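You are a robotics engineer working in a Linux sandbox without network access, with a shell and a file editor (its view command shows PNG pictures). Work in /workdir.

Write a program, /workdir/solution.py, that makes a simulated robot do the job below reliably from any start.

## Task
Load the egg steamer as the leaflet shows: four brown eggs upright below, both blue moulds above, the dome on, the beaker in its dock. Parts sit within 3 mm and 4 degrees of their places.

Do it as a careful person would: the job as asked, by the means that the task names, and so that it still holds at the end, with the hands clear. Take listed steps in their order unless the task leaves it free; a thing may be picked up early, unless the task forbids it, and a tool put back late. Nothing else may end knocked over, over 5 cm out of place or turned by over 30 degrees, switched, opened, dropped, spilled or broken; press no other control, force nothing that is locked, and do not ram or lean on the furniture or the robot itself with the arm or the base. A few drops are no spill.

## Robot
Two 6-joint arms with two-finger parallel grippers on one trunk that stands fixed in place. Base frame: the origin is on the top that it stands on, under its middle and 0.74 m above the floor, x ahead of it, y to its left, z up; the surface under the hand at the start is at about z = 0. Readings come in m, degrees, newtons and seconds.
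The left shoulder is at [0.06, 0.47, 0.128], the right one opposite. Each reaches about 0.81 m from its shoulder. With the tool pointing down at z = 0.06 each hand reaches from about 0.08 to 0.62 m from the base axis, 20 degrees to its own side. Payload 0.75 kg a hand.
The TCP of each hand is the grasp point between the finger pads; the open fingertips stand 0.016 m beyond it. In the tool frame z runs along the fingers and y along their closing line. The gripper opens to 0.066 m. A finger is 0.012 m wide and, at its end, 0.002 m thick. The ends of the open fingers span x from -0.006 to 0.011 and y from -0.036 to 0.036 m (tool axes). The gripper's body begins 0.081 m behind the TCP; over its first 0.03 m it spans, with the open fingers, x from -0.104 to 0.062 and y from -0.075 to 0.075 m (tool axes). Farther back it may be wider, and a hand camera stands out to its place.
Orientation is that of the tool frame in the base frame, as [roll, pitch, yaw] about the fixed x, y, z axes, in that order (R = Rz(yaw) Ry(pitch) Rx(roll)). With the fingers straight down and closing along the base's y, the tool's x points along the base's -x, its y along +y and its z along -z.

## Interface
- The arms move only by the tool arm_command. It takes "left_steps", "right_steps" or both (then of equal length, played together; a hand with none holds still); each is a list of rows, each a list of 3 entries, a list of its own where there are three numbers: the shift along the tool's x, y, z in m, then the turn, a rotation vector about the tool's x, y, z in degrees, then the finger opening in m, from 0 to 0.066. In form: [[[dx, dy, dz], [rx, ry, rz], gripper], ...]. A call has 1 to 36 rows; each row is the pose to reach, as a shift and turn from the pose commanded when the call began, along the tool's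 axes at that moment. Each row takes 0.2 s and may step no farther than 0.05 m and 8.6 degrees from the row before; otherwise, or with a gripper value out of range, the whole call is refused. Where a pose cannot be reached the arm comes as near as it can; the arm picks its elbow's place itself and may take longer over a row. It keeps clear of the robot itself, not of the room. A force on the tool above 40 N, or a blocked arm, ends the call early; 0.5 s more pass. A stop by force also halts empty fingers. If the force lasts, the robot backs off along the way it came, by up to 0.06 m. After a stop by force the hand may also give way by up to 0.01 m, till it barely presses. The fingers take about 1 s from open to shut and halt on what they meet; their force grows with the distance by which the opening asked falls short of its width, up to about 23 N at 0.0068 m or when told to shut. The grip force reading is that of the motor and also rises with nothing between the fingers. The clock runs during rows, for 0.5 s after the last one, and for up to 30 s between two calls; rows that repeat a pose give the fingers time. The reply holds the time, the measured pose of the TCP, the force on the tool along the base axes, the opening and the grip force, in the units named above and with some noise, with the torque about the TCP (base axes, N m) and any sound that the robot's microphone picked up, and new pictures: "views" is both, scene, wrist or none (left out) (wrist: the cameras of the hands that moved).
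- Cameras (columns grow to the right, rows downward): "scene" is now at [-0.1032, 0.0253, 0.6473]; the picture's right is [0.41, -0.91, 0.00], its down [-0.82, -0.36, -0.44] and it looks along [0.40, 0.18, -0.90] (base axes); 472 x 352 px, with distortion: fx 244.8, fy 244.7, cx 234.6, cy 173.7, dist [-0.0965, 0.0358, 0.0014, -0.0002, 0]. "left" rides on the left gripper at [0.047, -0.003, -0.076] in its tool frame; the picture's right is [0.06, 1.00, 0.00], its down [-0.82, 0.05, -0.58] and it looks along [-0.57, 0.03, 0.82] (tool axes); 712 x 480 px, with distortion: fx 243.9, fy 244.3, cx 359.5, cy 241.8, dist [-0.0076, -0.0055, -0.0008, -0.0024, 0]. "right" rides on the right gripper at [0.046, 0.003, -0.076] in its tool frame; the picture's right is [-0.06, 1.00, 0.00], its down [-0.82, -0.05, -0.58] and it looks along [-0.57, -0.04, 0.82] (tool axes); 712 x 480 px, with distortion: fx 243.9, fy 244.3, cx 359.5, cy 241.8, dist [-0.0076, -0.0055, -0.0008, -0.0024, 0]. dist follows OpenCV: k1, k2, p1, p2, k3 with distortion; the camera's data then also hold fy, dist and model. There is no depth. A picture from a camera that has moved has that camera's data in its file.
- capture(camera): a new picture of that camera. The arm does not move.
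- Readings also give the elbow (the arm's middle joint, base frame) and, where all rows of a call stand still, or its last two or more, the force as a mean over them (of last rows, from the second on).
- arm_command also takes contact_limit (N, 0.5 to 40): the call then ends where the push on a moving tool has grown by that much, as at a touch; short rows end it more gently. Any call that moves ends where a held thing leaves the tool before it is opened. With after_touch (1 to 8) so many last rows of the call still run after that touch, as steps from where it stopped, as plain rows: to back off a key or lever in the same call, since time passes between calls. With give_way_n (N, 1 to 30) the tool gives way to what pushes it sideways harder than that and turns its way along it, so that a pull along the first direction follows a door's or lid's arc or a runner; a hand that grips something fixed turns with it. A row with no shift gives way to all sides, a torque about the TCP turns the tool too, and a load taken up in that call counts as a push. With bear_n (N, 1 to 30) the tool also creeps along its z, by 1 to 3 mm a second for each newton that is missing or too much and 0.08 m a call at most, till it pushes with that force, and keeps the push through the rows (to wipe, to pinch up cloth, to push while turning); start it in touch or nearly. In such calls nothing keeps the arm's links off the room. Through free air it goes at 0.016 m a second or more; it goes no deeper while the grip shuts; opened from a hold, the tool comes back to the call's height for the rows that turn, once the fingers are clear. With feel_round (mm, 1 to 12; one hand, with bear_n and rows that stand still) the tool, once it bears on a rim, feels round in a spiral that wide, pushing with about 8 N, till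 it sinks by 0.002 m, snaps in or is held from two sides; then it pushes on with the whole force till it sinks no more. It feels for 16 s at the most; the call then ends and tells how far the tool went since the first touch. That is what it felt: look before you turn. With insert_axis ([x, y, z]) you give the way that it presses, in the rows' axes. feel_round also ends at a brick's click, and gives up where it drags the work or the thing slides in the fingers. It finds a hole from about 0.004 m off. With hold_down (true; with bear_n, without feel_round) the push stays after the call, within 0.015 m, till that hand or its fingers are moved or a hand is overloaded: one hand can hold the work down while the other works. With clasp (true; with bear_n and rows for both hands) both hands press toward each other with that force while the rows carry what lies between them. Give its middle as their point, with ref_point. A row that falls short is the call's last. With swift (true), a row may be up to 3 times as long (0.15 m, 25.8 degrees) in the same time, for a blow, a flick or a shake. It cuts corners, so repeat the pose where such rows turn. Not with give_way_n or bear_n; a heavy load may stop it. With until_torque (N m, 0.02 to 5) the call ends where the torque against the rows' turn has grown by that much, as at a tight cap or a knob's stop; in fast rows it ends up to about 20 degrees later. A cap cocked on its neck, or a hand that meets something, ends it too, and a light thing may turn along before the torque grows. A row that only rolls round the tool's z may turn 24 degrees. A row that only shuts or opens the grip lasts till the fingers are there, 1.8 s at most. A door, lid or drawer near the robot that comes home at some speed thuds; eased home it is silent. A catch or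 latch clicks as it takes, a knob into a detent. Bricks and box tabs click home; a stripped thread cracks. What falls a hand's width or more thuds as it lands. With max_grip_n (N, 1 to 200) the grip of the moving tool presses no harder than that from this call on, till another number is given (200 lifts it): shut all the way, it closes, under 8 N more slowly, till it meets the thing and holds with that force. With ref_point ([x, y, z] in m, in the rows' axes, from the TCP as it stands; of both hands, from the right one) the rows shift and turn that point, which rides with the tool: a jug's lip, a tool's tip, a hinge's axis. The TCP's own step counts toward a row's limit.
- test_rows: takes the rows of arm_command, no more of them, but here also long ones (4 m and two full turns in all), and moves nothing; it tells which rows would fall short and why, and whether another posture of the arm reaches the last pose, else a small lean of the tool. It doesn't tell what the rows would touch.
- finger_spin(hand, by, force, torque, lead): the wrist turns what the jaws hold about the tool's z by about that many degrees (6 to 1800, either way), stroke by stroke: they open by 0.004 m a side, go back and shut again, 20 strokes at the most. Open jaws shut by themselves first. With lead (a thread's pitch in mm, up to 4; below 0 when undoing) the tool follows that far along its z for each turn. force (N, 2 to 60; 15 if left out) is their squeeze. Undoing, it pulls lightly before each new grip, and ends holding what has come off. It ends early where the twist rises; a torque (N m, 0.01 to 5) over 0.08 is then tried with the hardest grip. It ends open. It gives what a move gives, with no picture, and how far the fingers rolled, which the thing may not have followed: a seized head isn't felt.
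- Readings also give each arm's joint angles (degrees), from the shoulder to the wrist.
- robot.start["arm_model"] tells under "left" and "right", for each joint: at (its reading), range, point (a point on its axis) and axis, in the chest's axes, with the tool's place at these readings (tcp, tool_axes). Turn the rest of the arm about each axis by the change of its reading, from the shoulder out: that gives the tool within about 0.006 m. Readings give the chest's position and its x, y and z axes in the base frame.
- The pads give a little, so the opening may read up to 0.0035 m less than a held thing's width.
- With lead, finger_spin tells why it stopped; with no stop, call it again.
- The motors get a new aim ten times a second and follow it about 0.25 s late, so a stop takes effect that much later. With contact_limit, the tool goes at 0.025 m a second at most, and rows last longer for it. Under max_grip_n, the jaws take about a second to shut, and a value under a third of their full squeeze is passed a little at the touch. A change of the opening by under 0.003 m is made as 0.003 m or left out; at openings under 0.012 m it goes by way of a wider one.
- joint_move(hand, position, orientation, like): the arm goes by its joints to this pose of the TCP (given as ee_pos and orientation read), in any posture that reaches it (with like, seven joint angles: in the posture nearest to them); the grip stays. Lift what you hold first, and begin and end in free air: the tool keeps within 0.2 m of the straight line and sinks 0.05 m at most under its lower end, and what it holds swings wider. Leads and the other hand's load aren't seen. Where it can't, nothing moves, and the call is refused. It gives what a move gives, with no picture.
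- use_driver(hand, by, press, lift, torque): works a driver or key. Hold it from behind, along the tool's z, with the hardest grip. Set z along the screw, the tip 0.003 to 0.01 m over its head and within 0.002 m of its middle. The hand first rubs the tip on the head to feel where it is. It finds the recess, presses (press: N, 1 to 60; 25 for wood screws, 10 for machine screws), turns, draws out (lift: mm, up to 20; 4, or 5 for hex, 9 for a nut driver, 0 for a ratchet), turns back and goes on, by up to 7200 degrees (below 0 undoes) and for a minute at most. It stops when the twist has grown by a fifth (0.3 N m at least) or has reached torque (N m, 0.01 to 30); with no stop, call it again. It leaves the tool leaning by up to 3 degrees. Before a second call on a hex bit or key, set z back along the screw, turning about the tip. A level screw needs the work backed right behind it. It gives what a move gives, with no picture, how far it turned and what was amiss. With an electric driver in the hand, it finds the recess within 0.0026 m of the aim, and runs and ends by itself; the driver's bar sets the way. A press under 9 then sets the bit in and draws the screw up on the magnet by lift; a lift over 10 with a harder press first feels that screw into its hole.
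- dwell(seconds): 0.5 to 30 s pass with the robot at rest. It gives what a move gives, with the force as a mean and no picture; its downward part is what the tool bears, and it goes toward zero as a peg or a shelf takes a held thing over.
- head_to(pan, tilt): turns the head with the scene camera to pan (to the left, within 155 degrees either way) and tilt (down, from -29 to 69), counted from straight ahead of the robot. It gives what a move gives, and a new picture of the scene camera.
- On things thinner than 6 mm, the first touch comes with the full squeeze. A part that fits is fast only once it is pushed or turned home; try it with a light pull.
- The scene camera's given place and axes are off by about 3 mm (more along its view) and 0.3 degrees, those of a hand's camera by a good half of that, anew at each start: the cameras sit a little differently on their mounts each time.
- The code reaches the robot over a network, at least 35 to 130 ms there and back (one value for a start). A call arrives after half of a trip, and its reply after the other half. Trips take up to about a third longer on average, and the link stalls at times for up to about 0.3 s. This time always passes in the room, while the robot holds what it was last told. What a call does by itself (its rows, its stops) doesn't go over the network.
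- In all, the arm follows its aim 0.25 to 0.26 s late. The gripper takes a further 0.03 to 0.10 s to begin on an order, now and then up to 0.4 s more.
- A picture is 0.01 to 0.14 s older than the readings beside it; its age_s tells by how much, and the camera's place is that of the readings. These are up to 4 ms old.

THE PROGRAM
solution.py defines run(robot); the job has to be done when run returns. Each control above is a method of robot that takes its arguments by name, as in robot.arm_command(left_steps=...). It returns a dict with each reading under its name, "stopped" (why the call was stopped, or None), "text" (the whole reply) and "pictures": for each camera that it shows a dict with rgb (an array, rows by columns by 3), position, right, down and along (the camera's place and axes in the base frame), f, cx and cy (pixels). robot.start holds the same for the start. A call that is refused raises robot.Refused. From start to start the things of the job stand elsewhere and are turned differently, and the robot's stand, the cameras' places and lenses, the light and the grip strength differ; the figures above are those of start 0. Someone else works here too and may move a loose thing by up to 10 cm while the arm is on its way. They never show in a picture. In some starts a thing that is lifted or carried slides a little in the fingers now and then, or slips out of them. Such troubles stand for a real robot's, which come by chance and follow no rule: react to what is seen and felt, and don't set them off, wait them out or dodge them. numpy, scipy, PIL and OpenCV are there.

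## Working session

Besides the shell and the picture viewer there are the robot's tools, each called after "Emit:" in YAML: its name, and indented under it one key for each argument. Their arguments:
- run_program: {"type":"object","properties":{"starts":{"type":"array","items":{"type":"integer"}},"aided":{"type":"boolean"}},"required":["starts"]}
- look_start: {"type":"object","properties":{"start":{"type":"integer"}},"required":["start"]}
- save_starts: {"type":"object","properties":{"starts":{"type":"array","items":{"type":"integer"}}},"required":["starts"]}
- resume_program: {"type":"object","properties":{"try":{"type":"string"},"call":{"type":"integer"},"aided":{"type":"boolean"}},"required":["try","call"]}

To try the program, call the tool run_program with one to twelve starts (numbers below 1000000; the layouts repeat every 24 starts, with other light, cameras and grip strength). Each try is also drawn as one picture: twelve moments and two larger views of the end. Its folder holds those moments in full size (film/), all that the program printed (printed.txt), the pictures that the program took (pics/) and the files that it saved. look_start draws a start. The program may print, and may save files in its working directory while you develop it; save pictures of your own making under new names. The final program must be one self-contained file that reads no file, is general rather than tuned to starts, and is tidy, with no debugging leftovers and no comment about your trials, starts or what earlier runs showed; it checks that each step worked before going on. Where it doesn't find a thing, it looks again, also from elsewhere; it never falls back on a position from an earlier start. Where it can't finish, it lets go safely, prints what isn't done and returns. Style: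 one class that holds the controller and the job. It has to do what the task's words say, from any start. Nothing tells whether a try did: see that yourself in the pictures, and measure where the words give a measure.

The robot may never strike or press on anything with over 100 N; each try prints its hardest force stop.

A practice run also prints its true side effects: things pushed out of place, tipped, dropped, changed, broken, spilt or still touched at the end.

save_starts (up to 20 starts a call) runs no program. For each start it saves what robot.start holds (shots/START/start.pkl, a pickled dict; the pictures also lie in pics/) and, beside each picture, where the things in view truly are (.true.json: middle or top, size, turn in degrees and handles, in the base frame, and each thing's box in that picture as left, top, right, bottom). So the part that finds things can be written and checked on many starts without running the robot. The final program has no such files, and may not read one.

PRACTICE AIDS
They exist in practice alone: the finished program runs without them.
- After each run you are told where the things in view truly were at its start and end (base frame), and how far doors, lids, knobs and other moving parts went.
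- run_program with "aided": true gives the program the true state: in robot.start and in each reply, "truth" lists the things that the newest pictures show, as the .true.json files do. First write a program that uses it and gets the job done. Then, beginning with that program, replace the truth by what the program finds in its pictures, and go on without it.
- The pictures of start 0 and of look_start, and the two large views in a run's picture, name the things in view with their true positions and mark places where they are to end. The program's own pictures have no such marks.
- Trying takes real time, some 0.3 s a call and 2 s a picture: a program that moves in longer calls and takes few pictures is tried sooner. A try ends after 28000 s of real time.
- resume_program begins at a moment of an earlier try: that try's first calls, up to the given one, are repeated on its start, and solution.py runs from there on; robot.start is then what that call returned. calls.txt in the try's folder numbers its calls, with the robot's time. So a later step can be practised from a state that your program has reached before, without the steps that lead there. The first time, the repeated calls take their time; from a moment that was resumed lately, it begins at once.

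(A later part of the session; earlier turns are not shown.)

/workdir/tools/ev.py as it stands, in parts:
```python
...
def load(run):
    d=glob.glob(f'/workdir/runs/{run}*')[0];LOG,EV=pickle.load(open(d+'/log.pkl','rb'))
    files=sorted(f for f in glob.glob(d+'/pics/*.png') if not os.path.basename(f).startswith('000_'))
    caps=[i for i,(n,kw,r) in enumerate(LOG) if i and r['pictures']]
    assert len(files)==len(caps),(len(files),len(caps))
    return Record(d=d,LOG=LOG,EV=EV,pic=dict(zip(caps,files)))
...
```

```bash
cd /workdir && cat dev/src/p1_geometry.py && cat dev/devlog.py
```

```text
"""Load the egg steamer in the leaflet's order: pan, rack, eggs, tier, moulds, dome, beaker.

Things are found by their colours and measured by fitting their outlines to the pictures. One Kalman
filter takes all these fits and keeps the places of the things together with the errors of the arms'
readings and of the cameras' mounts. Grasps and paths are chosen for reach and clearance. Every
part is looked at before it is taken, while it is held and after it is put in.

Lengths are in metres and angles in radians, except in the tables of shapes (millimetres).
A pose is a 4 x 4 matrix; a twist is a shift followed by a rotation vector.
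"""
import itertools
from types import SimpleNamespace as Record

import cv2
import numpy as np
from scipy.spatial.transform import Rotation

MM = 0.001
DEG = np.pi / 180
X, Y, Z = range(3)


# ---------------------------------------------------------------------------- geometry

def about(axis, angle):
    """Rotation matrices about a coordinate axis."""
    angle = np.asarray(angle, float)
    i, j = (axis + 1) % 3, (axis + 2) % 3
    rotation = np.zeros(angle.shape + (3, 3))
    rotation[..., axis, axis] = 1
    rotation[..., i, i] = rotation[..., j, j] = np.cos(angle)
    rotation[..., j, i] = np.sin(angle)
    rotation[..., i, j] = -np.sin(angle)
    return rotation


def frame(position=(0, 0, 0), rotation=np.eye(3)):
    position = np.asarray(position, float)
    pose = np.zeros(np.broadcast_shapes(position.shape[:-1], rotation.shape[:-2]) + (4, 4))
    pose[..., :3, :3] = rotation
    pose[..., :3, 3] = position
    pose[..., 3, 3] = 1
    return pose


def spin(angle):
    return frame(rotation=about(Z, angle))


def raised(pose, height):
    return frame((0, 0, height)) @ pose


def upward(pose, height):
    """Poses on the way straight up."""
    return frame(np.linspace(0, 1, 2 + int(height / 0.012))[:, None] * (0, 0, height)) @ pose


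def inverse(pose):
    back = np.swapaxes(pose[..., :3, :3], -1, -2)
    return frame(-(back @ pose[..., :3, 3:])[..., 0], back)


def moved(pose, points):
    """Points (n x 3) taken through one pose or through each of many."""
    return points @ np.swapaxes(pose[..., :3, :3], -1, -2) + pose[..., None, :3, 3]


def pose_of(twist):
    twist = np.asarray(twist, float)
    return frame(twist[..., :3], Rotation.from_rotvec(twist[..., 3:]).as_matrix())


def twist_of(pose):
    return np.concatenate([pose[..., :3, 3], Rotation.from_matrix(pose[..., :3, :3]).as_rotvec()], -1)


def heading(pose):
    return np.arctan2(pose[..., Y, X], pose[..., X, X])


def lean(pose):
    return np.arccos(np.clip(pose[..., Z, Z], -1, 1))


def wrapped(angle, period=2 * np.pi):
    return (angle + period / 2) % period - period / 2


def length(vectors):
    return np.linalg.norm(vectors, axis=-1)


def unit(vectors):
    return vectors / (length(vectors)[..., None] + 1e-12)


def grid(*axes):
    return np.stack(np.meshgrid(*axes, indexing="ij"), -1).reshape(-1, len(axes)).astype(float)


def adjoint(pose):
    """Takes twists from a pose's own frame to the frame that the pose is given in."""
    rotation = pose[:3, :3]
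    return np.block([[rotation, np.cross(pose[:3, 3], rotation.T).T], [np.zeros((3, 3)), rotation]])


def seen_from(pose, covariance):
    """The covariance of a twist, taken into the frame of this pose."""
    change = adjoint(inverse(pose))
    return change @ covariance @ change.T


def spread(shift, turn, rise=None, tilt=None):
    """Covariance of a twist from standard deviations in millimetres and degrees."""
    rise = shift if rise is None else rise
    tilt = turn if tilt is None else tilt
    return np.diag(np.r_[shift * MM, shift * MM, rise * MM, tilt * DEG, tilt * DEG, turn * DEG] ** 2)


# ---------------------------------------------------------------------------- arm kinematics

JOINTS = [0, 1, 3, 4, 5, 6]
LINK_MASSES = (0.8, 1.1, 1.1)
REACH = 0.588


def links_of(model, chest):
    """Link sizes and joint ranges from the robot's own description of an arm."""
    points = np.array(model["point"])[JOINTS] + chest
    waist = np.arctan2(-model["axis"][1][X], model["axis"][1][Y])
    upper = (about(Z, waist) @ about(Y, model["at"][1] * DEG)).T @ (points[2] - points[1])
    return Record(shoulder=points[1], upper=upper * [1, 0, 1], fore=length(points[4] - points[2]),
                  hand=length(np.array(model["tcp"]) + chest - points[4]),
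                  limits=np.array(model["range"])[JOINTS] * DEG)


def chain(links, joints):
    """The tool's pose, the elbow, the wrist and the joints' axes at these joint angles."""
    rotations = [np.eye(3)]
    axes = (Z, Y, Y, Z, Y, Z)
    for index, axis in enumerate(axes):
        rotations.append(rotations[-1] @ about(axis, joints[..., index]))
    elbow = links.shoulder + rotations[2] @ links.upper
    wrist = elbow + links.fore * rotations[3][..., Z]
    return Record(tool=frame(wrist + links.hand * rotations[6][..., Z], rotations[6]), elbow=elbow, wrist=wrist,
                  axes=[rotation[..., axis] for rotation, axis in zip(rotations[1:], axes)])


def joints_for(links, tool):
    """Joint angles, elbow up, that give these tool poses."""
    wrist = tool[..., :3, 3] - links.hand * tool[..., :3, Z] - links.shoulder
    upper, span = length(links.upper), length(wrist)
    bend = np.arccos(np.clip((span ** 2 - upper ** 2 - links.fore ** 2) / (2 * upper * links.fore), -1, 1))
    slope = (np.arctan2(length(wrist[..., :2]), wrist[..., Z])
             - np.arctan2(links.fore * np.sin(bend), upper + links.fore * np.cos(bend)))
    crook = np.arctan2(links.upper[X], links.upper[Z])
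    waist = np.arctan2(wrist[..., Y], wrist[..., X])
    rest = np.swapaxes(about(Z, waist) @ about(Y, slope + bend), -1, -2) @ tool[..., :3, :3]
    return np.stack([waist, slope - crook, bend + crook, np.arctan2(rest[..., Y, Z], rest[..., X, Z]), lean(rest),
                     np.arctan2(rest[..., Z, Y], -rest[..., Z, X])], -1)


def within_reach(links, path):
    """The path, drawn level toward the shoulder where the wrist wouldn't reach."""
    wrist = path[:, :3, 3] - links.hand * path[:, :3, Z] - links.shoulder
    excess = np.maximum(length(wrist[:, :2]) - np.sqrt(np.maximum(REACH ** 2 - wrist[:, Z] ** 2, 0)), 0)
    return frame(-unit(wrist * [1, 1, 0]) * excess[:, None]) @ path


def pointing(yaw, pitch=0.0):
    """A hand pointing down; yaw turns its front from the base's x, pitch swings its fingers to the front."""
    return frame(rotation=about(Z, yaw) @ about(Y, np.pi - np.asarray(pitch)))


def weight_torques(links, joints, load=0.0):
    """Torque (N m) that the arm's weight and a load (kg) at the TCP put on each joint."""
    arm = chain(links, joints)
    tcp = arm.tool[..., :3, 3]
    weights = [(1, LINK_MASSES[0], links.shoulder + 0.66 * (arm.elbow - links.shoulder)),
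               (2, LINK_MASSES[1], (arm.elbow + arm.wrist) / 2),
               (5, LINK_MASSES[2], arm.wrist + 0.4 * (tcp - arm.wrist)), (5, load, tcp)]
    pivots = [links.shoulder, links.shoulder, arm.elbow, arm.wrist, arm.wrist, arm.wrist]
    torques = []
    for index, (axis, pivot) in enumerate(zip(arm.axes, pivots)):
        moment = sum(9.81 * mass * (centre - pivot) for last, mass, centre in weights if last >= index)
        torques.append(axis[..., Y] * moment[..., X] - axis[..., X] * moment[..., Y])
    return np.stack(torques, -1)




# ======================================================================= DEV LOGGING (not in the final program)
import pickle, traceback, time
np.set_printoptions(precision=1, suppress=True, linewidth=200)
LOG, EVENTS = [], []
TRACE = None
U6 = np.repeat([MM, DEG], 3)


class Tap:
    def __init__(s, robot):
        s.robot, s.start, s.t, s.Refused = robot, robot.start, 0, robot.Refused
        s.keep('start', {}, robot.start)

    def keep(s, name, kw, r):
        s.t = r.get('t', s.t)
        LOG.append((name, kw, {**r, 'pictures': {c: {k: v for k, v in p.items() if k != 'rgb'} for c, p in r.get('pictures', {}).items()}}))

    def __getattr__(s, name):
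        def call(**kw):
            r = getattr(s.robot, name)(**kw)
            s.keep(name, kw, r)
            return r
        return call


class Dev(SteamerLoader):
    fits = []

    def say(s, *a):
        print(f'[{len(LOG) - 1} t{s.robot.t:.0f}]', *a, file=TRACE, flush=True)

    def truth(s, thing):
        ts = LOG[-1][2].get('truth') or []
        word = {'base': 'steamer base', 'egg': 'brown egg', 'holder': 'egg holder'}.get(thing.kind, thing.kind)
        c = moved(s.place_of(thing), np.array([(0, 0, thing.model.height / 2)]))[0]
        ts = [t for t in ts if word in t['name']]
        if not ts:
            return ''
        t = min(ts, key=lambda t: length(t['centre'] - c))
        return f"| true {np.array(t['centre']) * 1e3} tilt {t['tilt']} est-true {(c - t['centre']) * 1e3}"

    def fit(s, view, thing, *a, **k):
        f = super().fit(view, thing, *a, **k)
        s.fits.append(f)
        if f:
            f.joints = view.arm and view.joints
        return f

    def absorb(s, view, thing, fit):
        EVENTS.append(dict(ev='fit', call=len(LOG) - 1, arm=view.arm and view.arm.name, joints=view.arm and view.joints, kind=thing.kind, slot=thing.slot.start, held=bool(thing.holder),
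                           load=s.load(view.arm) if view.arm else 0, fit=fit, seat=thing.seat, guess=s.relation(view, thing)[0], place=s.place_of(thing), errors=s.errors.copy(),
                           others=[(o.kind, s.place_of(o)) for o in s.things if o is not thing and not o.lost], camera=s.camera_pose(view), gap=view.arm and view.arm.gap))
        super().absorb(view, thing, fit)

    def measure(s, view, thing, *a, **k):
        s.fits = []
        guess = s.relation(view, thing)[0]
        r = super().measure(view, thing, *a, **k)
        fs = [f for f in s.fits if f]
        EVENTS.append(dict(ev='measure', call=len(LOG) - 1, arm=view.arm and view.arm.name, kind=thing.kind, result=r, guess=guess, fits=fs, gap=view.arm and view.arm.gap,
                           others=[(o.kind, inverse(s.camera_pose(view)) @ s.place_of(o)) for o in s.things if o is not thing and not o.lost]))
        if fs and (view.arm or not r) or a and a[0] is not None:
            s.say('   see', view.arm.name[0] if view.arm else 'S', thing.kind + '*' * bool(thing.holder), r, *[f'n{f.count} m{f.match:.2f} s{f.strain:.0f}' for f in fs],
                  twist_of(inverse(guess) @ fs[-1].pose) / U6 if fs else '', s.truth(thing) if thing.kind != 'base' else '')
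        return r

    def candidates(s, view, thing, *a, **k):
        s.cands = list(super().candidates(view, thing, *a, **k))
        return s.cands

    def search(s, view, thing, *a, **k):
        super().search(view, thing, *a, **k)
        s.say('search', view.arm.name[0] if view.arm else 'S', thing.kind, not thing.lost, thing.pose[:3, 3] * 1e3, round(heading(thing.pose) / DEG), [round(float(x), 2) for x in sorted((x[0] for x in s.cands), reverse=True)[:3]])

    def misfit(s, thing, seat):
        r = super().misfit(thing, seat)
        d = twist_of(inverse(seat) @ s.place_of(thing) @ spin(-heading(inverse(seat) @ s.place_of(thing))))
        s.say('MISFIT', thing.kind + '*' * bool(thing.holder), r / [MM, MM, DEG, DEG], d[:5] / U6[:5], s.truth(thing))
        return r

    def touch_down(s, arm, goal):
        r = super().touch_down(arm, goal)
        s.say('TOUCH', round(r / MM, 1))
        return r

    def attempt(s, action, *a):
        def traced(*a):
            try:
                action(*a)
            except Exception as e:
                s.say('TROUBLE', e)
                raise
        return super().attempt(traced, *a)

    def choose(s, task):
        t = time.process_time()
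        w = super().choose(task)
        s.say('CHOOSE', task.kind, w.arm.name, round(w.effort, 2), 'cpu', round(time.process_time() - t, 1))
        return w

    def follow(s, arm, path, *a, **k):
        before = arm.joints, arm.aim, arm.lag.copy()
        try:
            super().follow(arm, path, *a, **k)
        finally:
            T = s.tool_pose(arm)
            EVENTS.append(dict(ev='move', call=len(LOG) - 1, arm=arm.name, before=before, joints=arm.joints, aim=arm.aim, goal=path[-1], got=T, load=s.load(arm), a=a, k=k,
                               want=s.readings_for(arm, path[-1])))
            s.say('  move', arm.name[0], path[-1][:3, 3] * 1e3, 'miss', (T[:3, 3] - path[-1][:3, 3]) * 1e3, twist_of(T @ inverse(path[-1]))[3:] / DEG, 'F', LOG[-1][2].get(arm.name + '_force'))

    def set_fingers(s, arm, *a, **k):
        super().set_fingers(arm, *a, **k)
        s.say('  fingers', a, 'gap', arm.gap, LOG[-1][2][arm.name + '_finger_force'])

    def take(s, arm, thing, grasp, *a, **k):
        T = thing.pose @ grasp
        s.say('TAKE', arm.name, thing.kind, thing.pose[:3, 3] * 1e3, 'joints', joints_for(arm.links, T) / DEG, 'lean', round(180 - lean(T) / DEG))
        return super().take(arm, thing, grasp, *a, **k)

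    def put_in(s, arm, task, index, placing):
        s.say('PUT', arm.name, arm.held.kind, index.seat, index.drop, 'effort', round(placing.effort, 2), 'joints', joints_for(arm.links, placing.tool) / DEG)
        return super().put_in(arm, task, index, placing)

    def set_down(s, arm, spots):
        s.say('SETDOWN', arm.name, arm.held.kind, len(spots))
        return super().set_down(arm, spots)


def run(robot):
    global TRACE
    TRACE = open('trace.txt', 'w')
    job = Dev(Tap(robot))
    t0 = time.process_time()
    try:
        job.run()
    except Exception:
        print(traceback.format_exc())
    for arm in job.arms:
        job.say(arm.name, 'errors', np.round(job.errors[arm.slot][:6] / DEG, 2).tolist(), np.round(job.errors[arm.slot][6:12] / DEG, 2).tolist(), job.errors[arm.slot][12:18] / U6, np.round(arm.lag / DEG, 2).tolist())
    print('cpu', time.process_time() - t0, 'calls', len(LOG), 'pictures', sum(n == 'capture' for n, _, _ in LOG))
    pickle.dump((LOG, EVENTS), open('log.pkl', 'wb'))
```

```bash
cd /workdir && cat tools/tr.sh && ALL=1 tools/tr.sh 019_start1 0 75 | cut -c1-220
```

```text
#!/bin/sh
# tr.sh RUN [from [to]] : compact trace; env ALL=1 shows all
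f=$(ls -d /workdir/runs/$1*)/trace.txt
awk -v a=${2:-0} -v b=${3:-99999} -v all=${ALL:-0} '{n=substr($1,2)+0} n>=a&&n<=b { if(all==2 || (all==1 && !/  move/) || /TAKE|PUT|TOUCH|MISFIT|TROUBLE|SETDOWN|False|fingers \(0,/ ) print }' $f | sed 's/  */ /g; s/\[ /[/g; s/ \]/]/g' | cut -c1-${C:-170}
[4 t7] search S leaflet True [517.9 286.8 0.] -1 [0.42, 0.11, 0.1]
[4 t7] search S base True [377.3 265.3 0.] -81 [0.59, 0.46, 0.43]
[4 t7] search S holder True [243.7 8.8 0.] 83 [0.57, 0.17, 0.11]
[4 t7] search S rack True [425.3 457.4 0.] 91 [0.61, 0.2, 0.16]
[4 t7] search S dome True [238.5 605.9 0.] 6 [0.64, 0.37, 0.29]
[4 t7] search S tier True [425.4 11.9 0.] 93 [0.6, 0.56, 0.29]
[4 t7] search S pan True [239.3 439.5 0.] 90 [0.81, 0.56, 0.24]
[4 t7] search S egg True [102.4 197.4 0.] 0 [0.94, 0.91, 0.58]
[4 t7] search S egg True [159.3 130.1 0.] 0 [0.91, 0.69, 0.58]
[4 t7] search S egg True [207.3 -22. 3.] 0 [0.69, 0.58, 0.56]
[4 t7] search S egg True [282.2 39.4 3.] 0 [0.58, 0.56, 0.03]
[4 t7] search S mould True [106.5 317.2 0.] 0 [0.78, 0.74]
[4 t7] search S mould True [219.2 306. 0.] 0 [0.74]
[4 t7] search S beaker True [252.8 174.1 0.] 0 [0.38, 0.37, 0.37]
[4 t7] CHOOSE pan left 2.86 cpu 0.0
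[6 t20] see l base True n381 m0.72 s4 [-1.9 -9.5 -0.2 -2.5 -1.8 0.5] 
[8 t26] see l base True n413 m0.70 s3 [-6.2 -0.4 -0.2 -0.6 0.7 -0.1] 
[10 t32] see l base True n411 m0.76 s0 [0.1 0.3 0. 0.1 -0.1 -0.1] 
[10 t32] CHOOSE pan left 1.87 cpu 0.0
[10 t32] TAKE left pan [239.3 439.5 0.] joints [9.7 -18.1 151.3 -0. 46.8 9.7] lean 0
[12 t36] see l pan True n110 m0.24 s28 n99 m0.52 s26 [-33.9 32.6 4.4 0.3 0.8 -0.2] | true [267. 400. 10.] tilt 0 est-true [1.8 8.9 -0.5]
[14 t41] see l base False n25 m0.19 s8 [-4.1 5.5 -1.1 0.1 0.1 -0.1] 
[14 t41] see l pan True n152 m0.43 s28 n152 m0.47 s3 [0.8 6.8 -1.6 0.1 -0.3 -0.2] | true [267. 400. 10.] tilt 0 est-true [1.6 1.9 -0.5]
[16 t45] fingers (0, 200) gap 0.0021 32.7
[18 t46] see l pan* True n125 m0.59 s8 n112 m0.59 s3 [2.5 3.8 -7.2 0.5 -5.8 -0.4] | true [266. 401. 40.] tilt 0 est-true [0.3 1.9 -8.]
[18 t46] PUT left pan 0 0.015 effort 1.41 joints [-22.5 2.5 119.1 -5.5 55.1 -29.5]
[20 t53] see l base True n186 m0.74 s1 [0.8 -0.5 -0.4 -0.2 -0.2 -0.1] 
[20 t53] see l pan* True n125 m0.50 s4 n119 m0.57 s1 [-0.5 2.3 0. 0.3 -0.8 -0.3] | true [380. 168. 94.] tilt 5 est-true [-3.6 -3.9 -3.1]
[22 t56] see l base True n104 m0.41 s7 n104 m0.41 s6 [-1.1 -0.4 -0.5 -0. 0.7 0.3] 
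[22 t56] see l pan* True n121 m0.58 s1 n97 m0.64 s0 [-0. 2.5 0.3 -0.1 -0.4 -0.1] | true [383. 270. 80.] tilt 6 est-true [-4.6 -4.9 -3.7]
[26 t61] TOUCH 9.8
[27 t61] see l base True n95 m0.45 s2 n86 m0.49 s5 [-0. -0.7 -0.1 -0.5 -0.4 -0.5] 
[27 t61] see l pan* True n125 m0.38 s4 n128 m0.54 s3 [-1. -0.2 1.5 -8.6 1.8 0.6] | true [383. 269. 67.] tilt 13 est-true [-6.6 -6. -4.7]
[27 t61] MISFIT pan* [2.4 12. 9.1 0.2] [-1.3 0.6 12.1 -8.9 1.9] | true [383. 269. 67.] tilt 13 est-true [-6.6 -6. -4.7]
[29 t62] see l base True n92 m0.45 s3 n92 m0.47 s4 [-0.9 -0.3 -0.1 -0.1 0.6 0.3] 
[29 t62] see l pan* True n143 m0.56 s4 n146 m0.58 s1 [0.6 -0.8 -2.1 -1.7 -0.3 0.8] | true [386. 271. 73.] tilt 6 est-true [-7.4 -5.9 -3.5]
[34 t69] TOUCH 5.3
[35 t69] see l base True n119 m0.49 s2 n121 m0.49 s1 [0. -0.1 -0.6 -0.2 0. 0.2] 
[35 t69] see l pan* True n134 m0.37 s3 n162 m0.56 s11 [-1.7 -2.6 -6.5 -15.4 3.9 1.2] | true [386. 268. 60.] tilt 18 est-true [-7.2 -6.5 -11.1]
[35 t69] MISFIT pan* [3. 1.4 16.1 0.3] [-3.6 -2.4 -1.1 -15.6 4.] | true [386. 268. 60.] tilt 18 est-true [-7.2 -6.5 -11.1]
[37 t71] see l base True n108 m0.57 s4 n108 m0.59 s2 [-0.5 1.4 -0.3 -0. 0.5 0.3] 
[37 t71] see l pan* True n161 m0.55 s0 n162 m0.59 s2 [-0.4 0.8 -1.5 -2.3 1.5 1.4] | true [391. 272. 80.] tilt 3 est-true [-10.2 -6.6 -9.1]
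[39 t74] TOUCH 8.5
[40 t74] see l base True n161 m0.60 s3 [-0.2 -0. 0. -0.4 0. 0.1] 
[40 t74] see l pan* True n161 m0.46 s7 n164 m0.61 s6 [0.2 -0.3 -1.7 -6.2 2.1 1.8] | true [388. 272. 68.] tilt 6 est-true [-11.1 -6.5 -11.4]
[40 t74] MISFIT pan* [2. 6.3 6.3 1.7] [0.8 0.7 6.4 -6. 1.8] | true [388. 272. 68.] tilt 6 est-true [-11.1 -6.5 -11.4]
[42 t76] see l base True n93 m0.60 s1 [-0.1 0.4 -0.2 0. 0. 0.1] 
[42 t76] see l pan* True n164 m0.55 s1 n164 m0.54 s0 [0.1 0.4 -0.3 -0.8 0.6 0.1] | true [392. 271. 82.] tilt 0 est-true [-12.6 -5. -10.4]
[46 t81] TOUCH 5.1
[47 t81] see l base True n196 m0.59 s4 n196 m0.61 s2 [-0.2 0. 0.5 -0.4 0. 0.] 
[47 t81] see l pan* True n163 m0.56 s16 n168 m0.58 s1 [-0. -1.9 -1.4 -7. 0.7 0.1] | true [394. 269. 66.] tilt 6 est-true [-13.2 -4.6 -12.2]
[47 t81] MISFIT pan* [2.2 3.5 6.9 0.1] [-0.9 -3.2 3.6 -6.9 0.6] | true [394. 269. 66.] tilt 6 est-true [-13.2 -4.6 -12.2]
[49 t83] see l base True n60 m0.51 s4 n61 m0.52 s3 [-0.6 1.1 -0.2 -0. 0.6 0.1] 
[49 t83] see l pan* True n168 m0.56 s3 n168 m0.55 s0 [0.1 0.6 0.1 -0.6 -0.1 -0.2] | true [394. 271. 83.] tilt 0 est-true [-16.2 -4.6 -11.6]
[54 t89] TOUCH 2.3
[55 t89] see l base True n201 m0.60 s4 [-0.2 0.1 0.3 -0.4 -0.2 -0.] 
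[55 t89] see l pan* True n169 m0.38 s7 n172 m0.57 s2 [-0.2 -4.2 -0.5 -9.2 0. 0.2] | true [396. 272. 64.] tilt 8 est-true [-13.2 -5.5 -12.3]
[55 t89] MISFIT pan* [4.5 1.4 9. 0.3] [0.8 -5.9 1.6 -9. -0.] | true [396. 272. 64.] tilt 8 est-true [-13.2 -5.5 -12.3]
[57 t91] see l base True n48 m0.52 s1 n48 m0.55 s1 [-0.1 0.9 -0.4 -0.1 0.2 0.3] 
[57 t91] see l pan* True n171 m0.57 s1 n172 m0.57 s0 [0.1 0.3 0.1 -0.7 0.2 -0.1] | true [393. 271. 81.] tilt 0 est-true [-15.2 -5.1 -9.8]
[59 t94] TOUCH 9.1
[60 t94] see l base True n125 m0.70 s3 [0.1 -0. 0.1 -0.4 -0.2 0.] 
[60 t94] see l pan* True n171 m0.59 s4 n173 m0.59 s0 [-0.1 -0.7 -0.1 -1.8 0. 0.] | true [393. 269. 70.] tilt 1 est-true [-15.4 -5.1 -10.9]
[60 t94] MISFIT pan* [1.5 8.9 1.3 0.] [-1.2 0.7 8.9 -1.3 0.2] | true [393. 269. 70.] tilt 1 est-true [-15.4 -5.1 -10.9]
[61 t96] TROUBLE the pan doesn't go in
[63 t98] see S dome None n14 m0.99 s1 [-4.5 -1.7 -0.8 0.3 0.1 1.9] | true [241. 602. 34.] tilt 0 est-true [-2.5 3.9 -0.5]
[63 t98] SETDOWN left pan 6
[63 t98] TROUBLE there is no room to set the pan down
[65 t100] SETDOWN left pan 6
[65 t100] TROUBLE there is no room to set the pan down
[66 t100] SETDOWN left pan 7
[66 t100] TROUBLE there is no room to set the pan down
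[67 t100] SETDOWN left pan 7
[67 t100] TROUBLE there is no room to set the pan down
[68 t100] SETDOWN left pan 7
[68 t100] TROUBLE there is no room to set the pan down
[69 t100] SETDOWN left pan 7
[69 t100] TROUBLE there is no room to set the pan down
[70 t100] SETDOWN left pan 7
[70 t100] TROUBLE there is no room to set the pan down
[70 t100] SETDOWN left pan 7
[70 t100] TROUBLE there is no room to set the pan down
[70 t100] left errors [1.45, -0.02, 0.43, -2.52, 0.59, 1.92] [0.0, -0.05, -0.02, 0.58, 0.3, 0.0] [-0.6 -0.1 -2.7 0.3 -0.1 -0.1] [[0.0, 0.12, 0.09, 0.33, 0.33, 0.3], [0.16
[70 t100] right errors [0.0, 0.0, 0.0, 0.0, 0.0, 0.0] [0.0, 0.0, 0.0, 0.0, 0.0, 0.0] [0. 0. 0. 0. 0. 0.] [[0.0, 0.1, 0.1, 0.3, 0.3, 0.3], [0.16, 0.3, 0.19, 0.17, 0.19, 0.
```

```bash
cd /workdir && cat tools/ev.py && W=560 python tools/ev.py 019_start1 12:pan 14:pan 18:pan 20:pan 22:pan 57:pan
```

```text
"""ev.py RUN call[:kind|full] ... -> v/a.png"""
from dv import *
import glob,sol,os;sys.modules['solution']=sol
def load(run):
    d=glob.glob(f'/workdir/runs/{run}*')[0];LOG,EV=pickle.load(open(d+'/log.pkl','rb'))
    files=sorted(f for f in glob.glob(d+'/pics/*.png') if not os.path.basename(f).startswith('000_'))
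    caps=[i for i,(n,kw,r) in enumerate(LOG) if i and r['pictures']]
    assert len(files)==len(caps),(len(files),len(caps))
    return Record(d=d,LOG=LOG,EV=EV,pic=dict(zip(caps,files)))
def get_view(R,call):
    n,kw,r=R.LOG[call];cam,p=next(iter(r['pictures'].items()))
    v=view_of({**p,'rgb':cv2.imread(R.pic[call])[:,:,::-1].copy()});v.as_read=camera_as_read(p)
    if cam!='scene':
        r=next(x[2] for x in R.LOG[call::-1] if cam+'_ee_pos' in x[2])
        T=frame(r[cam+'_ee_pos'],Rotation.from_euler('xyz',r[cam+'_orientation'],degrees=True).as_matrix())
        mask_bodies(v,[moved(inverse(v.as_read)@T,b) for b in hand_bodies(r[cam+'_finger_gap'])[:2]],7)
    return v
def blk(e,pose): return [(inverse(P)@pose,SHAPES[k].solids) for k,P in e['others'] if len(SHAPES[k].solids)]
if __name__=='__main__':
    R=load(sys.argv[1]);ims=[];W=int(os.environ.get('W',620))
    for a in sys.argv[2:]:
        call,kind=(a.split(':')+[''])[:2];call=int(call);v=get_view(R,call);items=[]
        for e in R.EV:
            if e['ev']=='measure' and e['call']==call and kind in('',e['kind']):
                P=e['fits'][-1].pose if e['fits'] else e['guess'];items.append((e['kind'],P,blk(e,P)))
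        im=overlay(v,items,3,'auto' if kind and items else None);s=min(W/im.shape[1],W*.75/im.shape[0]);im=cv2.resize(im,None,fx=s,fy=s,interpolation=cv2.INTER_AREA)
        cv2.putText(im,a,(3,14),0,.5,(0,255,255),1);ims.append(im)
    cv2.imwrite('/workdir/v/a.png',montage(ims,min(len(ims),1280//W)))
```

View /workdir/v/a.png

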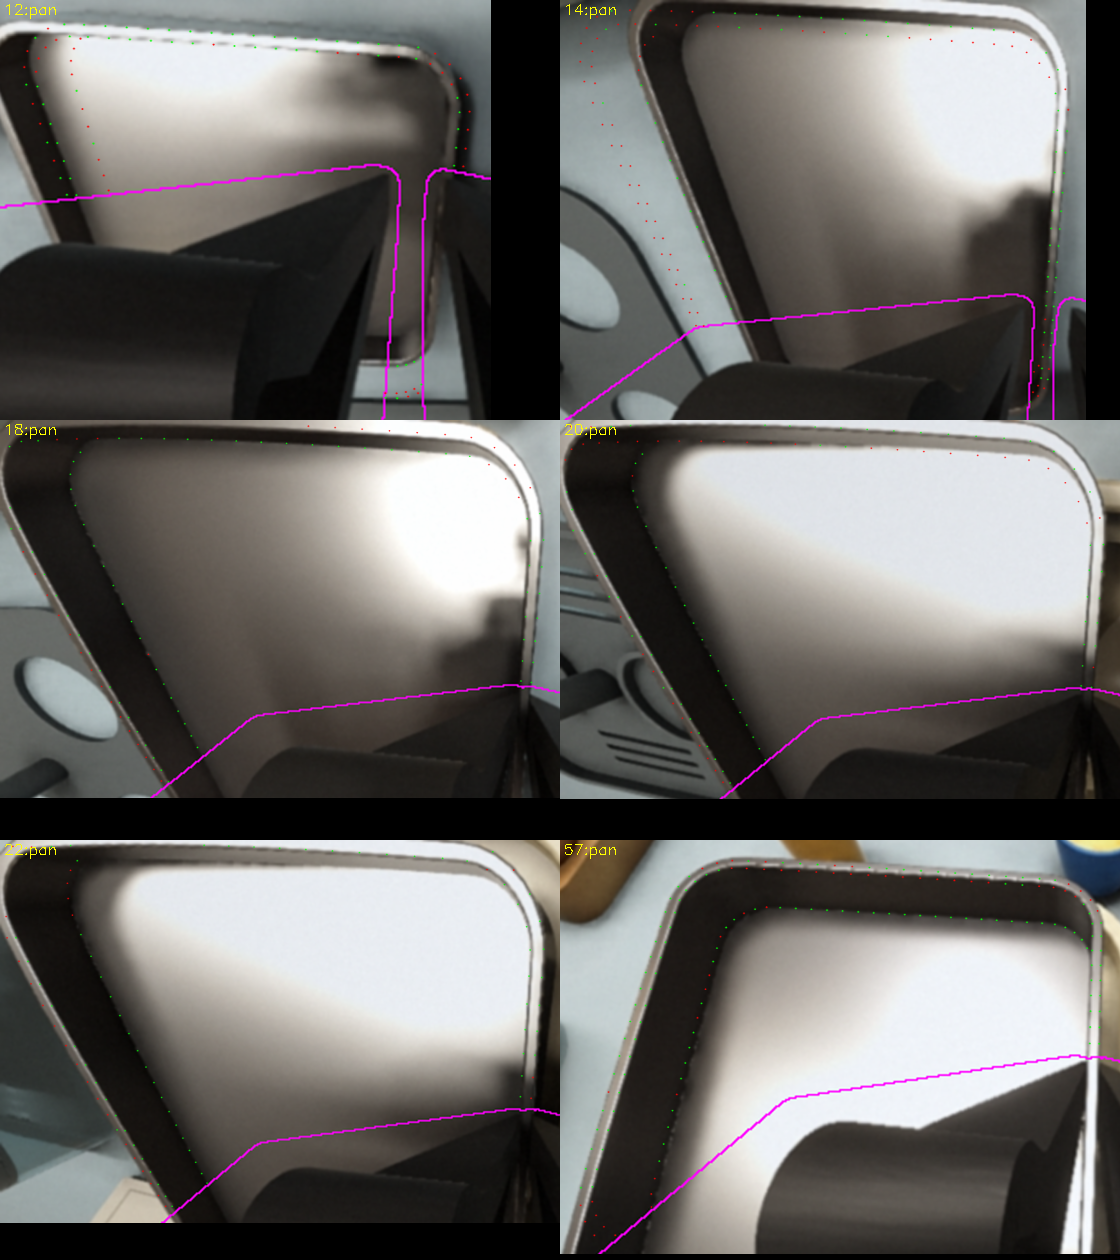

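```bash
cd /workdir && cat > tools/st.py <<'EOF'
"""st.py RUNS... : match statistics by kind and situation"""
from ev import *
import collections
S=collections.defaultdict(list)
for run in sys.argv[1:]:
  for d in sorted(glob.glob(f'/workdir/runs/{run}*')):
    LOG,EV=pickle.load(open(d+'/log.pkl','rb'))
    for e in EV:
        if e['ev']=='fit':
            z=e['place'][2,3]
            sit='held' if e['held'] else 'S' if not e['arm'] else 'table' if z<.005 else 'up'
            if e['kind'] in('base','holder') and e['arm']: sit='carry' if e['load'] else 'free'
            S[e['kind'],sit].append(e['fit'].match)
for k in sorted(S):
    v=np.array(S[k]);print(*k,len(v),*['%.2f'%x for x in np.percentile(v,[0,10,50,90])],end=' | ' if 1 else '')
    if k[1] in('up','free') : print()
EOF
cd tools && python st.py 018 019_start2 019_start3; cd ..; echo; tools/tr.sh 019_start2 | grep -v "fingers" | cut -c1-150 | sed -n 1,75p
```

```text
base S 32 0.60 0.65 0.70 0.82 | base carry 86 0.41 0.52 0.71 0.83 | base free 40 0.40 0.68 0.75 0.90 | 
beaker S 32 0.58 0.60 0.67 0.68 | beaker held 10 0.69 0.72 0.83 0.87 | beaker table 6 0.79 0.79 0.81 0.87 | dome S 25 0.77 0.79 0.87 0.98 | dome held 13 0.66 0.68 0.77 0.81 | dome table 8 0.76 0.77 0.84 0.86 | dome up 2 0.64 0.65 0.70 0.74 | 
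egg S 64 0.75 0.76 0.99 0.99 | egg held 30 0.67 0.77 0.89 0.97 | egg table 16 0.89 0.90 0.96 0.99 | egg up 8 0.89 0.90 0.94 0.97 | 
holder S 32 0.88 0.90 0.91 0.94 | holder free 3 0.81 0.81 0.82 0.83 | 
mould S 50 0.98 0.98 0.99 0.99 | mould held 16 0.49 0.52 0.75 0.89 | mould table 8 0.61 0.61 0.77 0.85 | mould up 4 0.67 0.68 0.78 0.86 | 
pan S 1 0.95 0.95 0.95 0.95 | pan held 49 0.71 0.78 0.82 0.85 | pan table 8 0.64 0.67 0.76 0.78 | pan up 2 0.68 0.68 0.72 0.75 | 
rack S 11 0.83 0.84 0.87 0.88 | rack held 8 0.68 0.69 0.74 0.80 | rack table 4 0.87 0.87 0.89 0.89 | rack up 35 0.58 0.67 0.80 0.89 | 
tier S 22 0.64 0.74 0.78 0.81 | tier held 14 0.66 0.71 0.76 0.87 | tier table 4 0.86 0.87 0.89 0.89 | tier up 26 0.62 0.72 0.86 0.93 | 

[10 t36] TAKE left pan [268.3 358.3 0.] joints [-15. -10.8 144.6 0. 46.2 -12.] lean 0
[18 t46] PUT left pan 0 0.015 effort 1.35 joints [-39.3 30.4 76.6 0.3 73.1 51.4]
[26 t60] TOUCH 0.6
[27 t60] MISFIT pan* [0.5 0.1 0.2 0.1] [0.5 0. -0.1 0.2 0.] | true [387. 159. 50.] tilt 1 est-true [-1.6 1.2 0.2]
[31 t66] MISFIT pan [1.3 0.7 0.2 0.1] [1.1 0.7 -0.7 0.1 0.2] | true [387. 159. 38.] tilt 0 est-true [-2.7 0.2 -0.9]
[32 t66] TAKE left rack [423.5 363.5 0.] joints [-16.3 12.8 109.3 0. 57.9 15.] lean 0
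[40 t77] PUT left rack 0 0.0 effort 0.01 joints [-43.6 20.8 86.7 -0.2 72.6 -12.2]
[50 t90] TOUCH 2.4
[51 t90] MISFIT rack* [0.6 0.1 0.1 0.1] [0.6 -0.1 -0.1 -0.1 0.] | true [386. 159. 75.] tilt 0 est-true [-2.2 1.4 0.3]
[55 t95] MISFIT rack [1.1 1.2 0.3 0.] [1.1 0. -1.2 0.3 -0.] | true [386. 159. 75.] tilt 0 est-true [-2.2 1.3 -0.9]
[56 t95] TAKE left egg [95.3 68.4 -0.] joints [-85. 17.6 103.9 -0. 58.4 -70.] lean 0
[65 t110] PUT left egg 3 0.0 effort 0.31 joints [-41.9 13.4 102. -2.7 63.1 -2.5]
[72 t121] TOUCH 1.4
[73 t121] MISFIT egg* [0.4 0.7 0.7 0.] [-0. -0.7 0.7 -0.7 0.2] | true [358. 193. 67.] tilt 1 est-true [-3.8 1.4 -0.4]
[77 t125] MISFIT egg [1.2 2.3 1.3 0.] [-1.1 -1.5 -2.3 -1. 0.8] | true [358. 193. 67.] tilt 1 est-true [-3.3 0.8 -3.4]
[78 t125] TAKE left egg [130.7 -87.3 0.] joints [-82.2 38.4 69.4 -1.9 60.3 8.6] lean 12
[86 t139] PUT left egg 0 0.0 effort 0.91 joints [-44.9 22.2 89.9 1.5 55. -0.]
[95 t152] TOUCH 0.2
[96 t152] MISFIT egg* [0.4 0.4 0.2 0.] [-0. -0.5 0.4 -0.1 0.1] | true [417. 124. 66.] tilt 1 est-true [-4. 1.2 0.4]
[100 t157] MISFIT egg [0.4 0.9 1.7 0.] [0.6 0.1 -0.9 1. -1.4] | true [416. 124. 66.] tilt 1 est-true [-3.1 1.1 -0.9]
[101 t157] TAKE left egg [132.7 -161.6 0.] joints [-82.4 46.9 56.4 -3.9 53. 9.3] lean 24
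[111 t172] PUT left egg 1 0.0 effort 0.84 joints [-58.3 13.7 105.8 26.8 46.9 -66.]
[118 t183] TOUCH -0.1
[119 t183] MISFIT egg* [0.4 0. 0.1 0.] [0.4 -0. 0. -0. 0.] | true [356. 126. 66.] tilt 3 est-true [-3.4 0.3 -0.]
[123 t188] MISFIT egg [0.4 0.6 2.1 0.] [0. -1. -0.5 -2. 0.7] | true [356. 126. 66.] tilt 3 est-true [-3.4 0.2 -0.5]
[124 t188] TAKE left egg [296.5 -88.7 3.] joints [-68.2 40. 68.7 4.5 47.7 -10.6] lean 24
[132 t200] PUT left egg 2 0.0 effort 1.3 joints [-39.8 8.9 113.5 6.8 32.2 -14.]
[141 t212] TOUCH 3.0
[142 t212] MISFIT egg* [1.9 3. 0.2 0.] [-0.8 -1.9 3. -0.1 0.2] | true [419. 192. 69.] tilt 3 est-true [-3.5 0.2 0.1]
[147 t218] TOUCH 1.9
[148 t218] MISFIT egg* [0.5 1.7 0.3 0.] [0.2 -0.4 1.7 0. 0.3] | true [417. 192. 68.] tilt 3 est-true [-2.9 1.2 -0.3]
[152 t222] MISFIT egg [0.4 0.2 4.4 0.] [-1.7 0.2 0.2 -0.1 4.4] | true [417. 193. 67.] tilt 6 est-true [-3.1 0.7 -0.9]
[153 t222] TAKE left tier [411. -70.7 -0.] joints [-56.9 42.9 57.3 -0.3 49.9 0.5] lean 30
[161 t233] PUT left tier 0 0.0 effort 0.09 joints [-39. 3.2 110. -16.2 40.4 31.6]
[170 t249] TOUCH 5.2
[171 t249] MISFIT tier* [1. 2.8 1.7 0.4] [2.2 0.4 2.8 -0.2 -1.7] | true [387. 158. 103.] tilt 2 est-true [-3. 1.6 -1.3]
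[176 t255] TOUCH 4.7
[177 t255] MISFIT tier* [0.4 2.7 2. 0.4] [-0.5 1.7 2.7 2. 0.2] | true [387. 160. 103.] tilt 3 est-true [-3.4 0.8 -1.4]
[181 t261] MISFIT tier [0.9 1.1 3. 0.2] [-0.1 1.5 1.1 3. 0.3] | true [386. 160. 102.] tilt 3 est-true [-3.3 0.3 -2.]
[181 t261] TROUBLE the tier doesn't sit well
[182 t261] TAKE left tier [384.8 160.3 55.1] joints [-45.2 17.2 84.5 2.6 76.4 0.2] lean 3
[191 t271] PUT left tier 0 0.0 effort 0.0 joints [-43.8 18.9 82.1 0.1 79.1 2.1]
[199 t283] TOUCH 3.8
[200 t283] MISFIT tier* [1.5 1.6 2.5 0.] [-1. 0.5 1.7 2.5 0.4] | true [386. 160. 102.] tilt 3 est-true [-3.7 1. -1.5]
[204 t288] MISFIT tier [1.5 0.3 2.8 0.] [-0.1 0.6 -0.3 2.8 0.3] | true [386. 160. 102.] tilt 3 est-true [-3.8 0.2 -3.4]
[205 t288] TAKE left mould [91.7 152.2 -0.] joints [-84.3 5.1 123.8 0. 51. 5.7] lean 0
[213 t301] PUT left mould 0 0.0 effort 0.01 joints [-48.3 22.7 75.2 2.3 81.3 11.9]
[220 t313] TOUCH 0.5
[221 t313] MISFIT mould* [1.6 1.2 3.3 0.] [-0.5 0.6 1.2 -3.3 -0.3] | true [384. 123. 126.] tilt 2 est-true [-2.9 0.2 -2.6]
[225 t318] MISFIT mould [0.6 0.5 1. 0.] [0.1 -0.8 0.5 -1. 0.4] | true [386. 124. 125.] tilt 0 est-true [-3.5 -0.3 -2.2]
[226 t318] TAKE left mould [247.3 198.9 -0.] joints [-56.9 0.7 130.9 4.1 36.8 -15.] lean 12
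[234 t329] PUT left mould 1 0.0 effort 0.01 joints [-39.3 7.6 97.9 -2.4 64.3 15.5]
[241 t340] TOUCH 1.4
[242 t340] MISFIT mould* [0.6 0.8 1.3 0.] [-0.8 -0.4 -0.8 -0.6 1.1] | true [387. 196. 125.] tilt 0 est-true [-2.7 -1.1 -1.4]
[246 t345] MISFIT mould [0.6 2. 0.4 0.] [-0.7 0.1 -2. 0.2 0.4] | true [387. 196. 125.] tilt 0 est-true [-3. -1.1 -2.6]
[247 t345] TAKE left dome [381.8 518.5 -0.] joints [8.6 2.3 119.9 -0. 57.9 -21.5] lean 0
[255 t358] PUT left dome 0 0.0 effort 0.01 joints [-44.1 18.2 76.2 0.4 86.1 17.5]
[264 t373] TOUCH 8.1
[265 t373] MISFIT dome* [1.6 5.9 1.5 0.4] [-0.8 -2.3 5.9 -1.5 0.3] | true [388. 159. 149.] tilt 2 est-true [-3.2 -0.3 -0.5]
[270 t379] TOUCH 3.2
[271 t379] MISFIT dome* [0.5 0.7 0.2 0.1] [-0.4 -0.3 0.7 0.1 0.2] | true [387. 159. 144.] tilt 0 est-true [-3.3 0.1 -0.8]
[275 t384] MISFIT dome [0.6 0.5 0.2 0.] [-0.6 0.3 -0.5 0.2 0.1] | true [387. 159. 144.] tilt 0 est-true [-3.9 -0.1 -2.]
[283 t406] TAKE right beaker [163.5 89.7 -0.] joints [80.5 28.2 87.3 -4.9 34.7 8.8] lean 30
[291 t418] PUT right beaker 0 0.0 effort 0.09 joints [55.6 37.5 69.9 12.3 44.3 -25.2]
[303 t433] TOUCH 2.3
[304 t433] MISFIT beaker* [1.1 0.3 0.4 0.] [-1.3 -0.1 -0.3 -0.1 0.4] | true [384. 56. 39.] tilt 2 est-true [-1.6 1.8 -1.6]
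[308 t439] MISFIT beaker [2.5 1.2 0.5 0.] [-2.5 0.9 -1.2 -0.3 0.4] | true [384. 57. 38.] tilt 0 est-true [-0.5 1.7 -1.5]
```

```bash
cd /workdir/tools && python - <<'EOF'
from ev import *
R=load('019_start2')
for c in (152,):
    for t in R.LOG[c][2]['truth']:
        if 'egg' in t['name'] and 'holder' not in t['name'] or 'tier' in t['name']: print(t)
EOF
cat t_egg.py | head -40; cd ..; ALL=1 tools/tr.sh 019_start2 101 152 | grep -E "egg|fingers" | cut -c1-140; grep -n TROUBLE runs/018*/trace.txt
```

```text
{'name': 'egg steamer base', 'centre': [0.386, 0.137, 0.031], 'size': [0.204, 0.146, 0.061], 'yaw': -91.0, 'tilt': 0, 'foot_top_z': [0.0, 0.061]}
{'name': 'egg rack', 'centre': [0.386, 0.159, 0.075], 'size': [0.142, 0.13, 0.05], 'yaw': -91.0, 'tilt': 0, 'foot_top_z': [0.05, 0.1]}
{'name': 'brown egg', 'centre': [0.356, 0.193, 0.066], 'size': [0.043, 0.043, 0.056], 'yaw': -114.0, 'tilt': 3, 'foot_top_z': [0.037, 0.095]}
{'name': 'brown egg', 'centre': [0.415, 0.124, 0.066], 'size': [0.043, 0.043, 0.056], 'yaw': -136.0, 'tilt': 2, 'foot_top_z': [0.037, 0.095]}
{'name': 'brown egg', 'centre': [0.355, 0.125, 0.066], 'size': [0.043, 0.043, 0.056], 'yaw': 66.0, 'tilt': 2, 'foot_top_z': [0.037, 0.095]}
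{'name': 'brown egg', 'centre': [0.417, 0.193, 0.067], 'size': [0.043, 0.043, 0.056], 'yaw': -63.0, 'tilt': 6, 'foot_top_z': [0.035, 0.098]}
{'name': 'upper tier', 'centre': [0.411, -0.072, 0.045], 'size': [0.142, 0.13, 0.089], 'yaw': -88.0, 'tilt': 0, 'foot_top_z': [0.0, 0.089]}
{'name': 'blue egg bite mould', 'centre': [0.25, 0.198, 0.015], 'size': [0.048, 0.048, 0.03], 'yaw': 119.0, 'tilt': 0, 'foot_top_z': [0.0, 0.03]}
{'name': 'blue egg bite mould', 'centre': [0.095, 0.153, 0.015], 'size': [0.048, 0.048, 0.03], 'yaw': -98.0, 'tilt': 0, 'foot_top_z': [0.0, 0.03]}
from ba import *
for run in sys.argv[1:]:
  R=load(run)
  for e in R.EV:
    if e['ev']=='measure' and e['kind']=='egg' and e['arm'] and e['fits']:
        fe=[x for x in R.EV if x['ev']=='fit' and x['call']==e['call'] and x['kind']=='egg']
        if not fe: continue
        x=fe[0];tr=min((t for t in R.LOG[e['call']][2]['truth'] if t['name']=='brown egg'),key=lambda t:length(t['centre']-x['place'][:3,3]-(0,0,.028)))
        if tr['tilt']>20: continue
        v=get_view(R,e['call']);mid=frame((0,0,.028));D=seen_from(inverse(mid),spread(3,3,3,8))
        f=fit_edges(v,SHAPES['egg'],x['fit'].pose,x['guess'],D,[(inverse(P)@x['place'],SHAPES[k].blocks) for k,P in x['others'] if length(P[:3,3]-x['place'][:3,3])<.2],(3,2,1.5,1.5,1.5))
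        P=x['camera']@f.pose;C=np.linalg.inv(f.slopes.T@f.slopes+np.linalg.inv(D))
        print(e['call'],'*'*x['held'],'true',tr['tilt'],'est',round(lean(P)/DEG,1),(P[:2,2]/DEG).round(1),'sd',(np.sqrt(np.linalg.eigvalsh(C[3:5,3:5]))/DEG).round(1),'m%.2f'%f.match,'alpha',round(np.arccos(unit(inverse(f.pose@mid)[:3,3])[2])/DEG),'dz',round(((P@mid)[2,3]-tr['centre'][2])*1e3,1))
[101 t157] CHOOSE egg left 1.91 cpu 0.5
[101 t157] TAKE left egg [132.7 -161.6 0.] joints [-82.4 46.9 56.4 -3.9 53. 9.3] lean 24
[103 t163] see l egg True n40 m0.97 s3 [1.4 -0.4 -2.6 1.2 -0.4 0.] | true [135. -161. 28.] tilt 0 est-true [-1.8 -0.7 -0.]
[105 t164] see l egg True n40 m0.95 s2 [0.3 -0.8 -1.6 1.2 -0.3 0.] | true [135. -161. 28.] tilt 0 est-true [-1.8 -0.9 -0.]
[109 t170] fingers (0, 13) gap 0.0419 10.9
[111 t172] see l egg* True n25 m0.92 s1 [0.1 0.5 -0.2 1.7 0.1 -0.1] | true [135. -162. 56.] tilt 0 est-true [-2. -1.7 0.]
[111 t172] PUT left egg 1 0.0 effort 0.84 joints [-58.3 13.7 105.8 26.8 46.9 -66.]
[113 t177] see l egg* True n25 m0.86 s1 [-0.2 0.2 -0.4 1.5 0.2 -0.1] | true [360. 127. 134.] tilt 1 est-true [-3.8 -0.1 -0.3]
[115 t179] see l egg* True n25 m0.73 s1 [-0.3 0. -0.2 0.8 0.7 0.2] | true [356. 125. 89.] tilt 2 est-true [-2.9 0.8 -0.4]
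[119 t183] see l egg* None n16 m0.86 s1 [0.5 0.2 -0.2 1.1 -0.9 -0.2] | true [356. 126. 66.] tilt 3 est-true [-3.4 0.3 -0.]
[119 t183] MISFIT egg* [0.4 0. 0.1 0.] [0.4 -0. 0. -0. 0.] | true [356. 126. 66.] tilt 3 est-true [-3.4 0.3 -0.]
[120 t185] fingers (0.04933333333333334,) gap 0.0489 0.0
[123 t188] see l egg True n36 m0.89 s2 [0.6 -2.3 -0.4 -2.7 0.3 -0.] | true [356. 126. 66.] tilt 3 est-true [-3.4 0.2 -0.5]
[123 t188] MISFIT egg [0.4 0.6 2.1 0.] [0. -1. -0.5 -2. 0.7] | true [356. 126. 66.] tilt 3 est-true [-3.4 0.2 -0.5]
[124 t188] CHOOSE egg left 2.08 cpu 0.2
[124 t188] TAKE left egg [296.5 -88.7 3.] joints [-68.2 40. 68.7 4.5 47.7 -10.6] lean 24
[126 t193] see l egg True n35 m0.91 s1 [1.1 -0.7 -1.5 0.6 -0.2 0.] | true [299. -89. 31.] tilt 0 est-true [-2.3 0.3 -0.]
[128 t194] see l egg True n35 m0.89 s1 [0.8 -0.7 -1.3 0.8 -0.3 0.1] | true [299. -89. 31.] tilt 0 est-true [-2.2 0.1 -0.]
[130 t198] fingers (0, 13) gap 0.0419 12.4
[132 t200] see l egg* True n25 m0.67 s2 [-0.1 1. 0.1 2.5 0.5 0.1] | true [300. -88. 60.] tilt 0 est-true [-2.3 -0.3 0.2]
[132 t200] PUT left egg 2 0.0 effort 1.3 joints [-39.8 8.9 113.5 6.8 32.2 -14.]
[134 t205] see l egg* True n25 m0.79 s1 [-0.1 0.2 -0.2 1. 0.6 0.1] | true [418. 194. 104.] tilt 2 est-true [-4.2 0.4 0.3]
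[136 t206] see l egg* True n25 m0.78 s0 [0.1 -0.2 -0.2 -0.1 0. 0.1] | true [418. 193. 89.] tilt 3 est-true [-3.6 0.8 0.1]
[142 t212] see l egg* None n18 m0.78 s1 [-0.5 0.5 -0.2 1.3 1.1 -0.2] | true [419. 192. 69.] tilt 3 est-true [-3.5 0.2 0.1]
[142 t212] MISFIT egg* [1.9 3. 0.2 0.] [-0.8 -1.9 3. -0.1 0.2] | true [419. 192. 69.] tilt 3 est-true [-3.5 0.2 0.1]
[144 t214] see l egg* True n25 m0.83 s0 [0.1 -0.1 -0.1 0.2 -0.1 0.3] | true [417. 190. 86.] tilt 2 est-true [-3.1 0.7 -0.1]
[148 t218] see l egg* None n17 m0.87 s3 [-0.7 0.8 -0.2 2. 1.7 -0.6] | true [417. 192. 68.] tilt 3 est-true [-2.9 1.2 -0.3]
[148 t218] MISFIT egg* [0.5 1.7 0.3 0.] [0.2 -0.4 1.7 0. 0.3] | true [417. 192. 68.] tilt 3 est-true [-2.9 1.2 -0.3]
[149 t219] fingers (0.04933333333333334,) gap 0.0494 0.0
[152 t222] see l egg True n40 m0.90 s13 n40 m0.86 s3 [-7.4 -2.4 -2. -1.7 6.7 -0.1] | true [417. 193. 67.] tilt 6 est-true [-3.1 0.7 -0.9]
[152 t222] MISFIT egg [0.4 0.2 4.4 0.] [-1.7 0.2 0.2 -0.1 4.4] | true [417. 193. 67.] tilt 6 est-true [-3.1 0.7 -0.9]
106:[61 t82] TROUBLE the pan doesn't go in
435:[274 t361] TROUBLE the left arm was stopped: stopped in row 4 (left hand): the held thing left the tool; the commanded pose is now the measured one
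450:[285 t374] TROUBLE the left arm was stopped: stopped in row 9 (left hand): the held thing left the tool; the commanded pose is now the measured one
```

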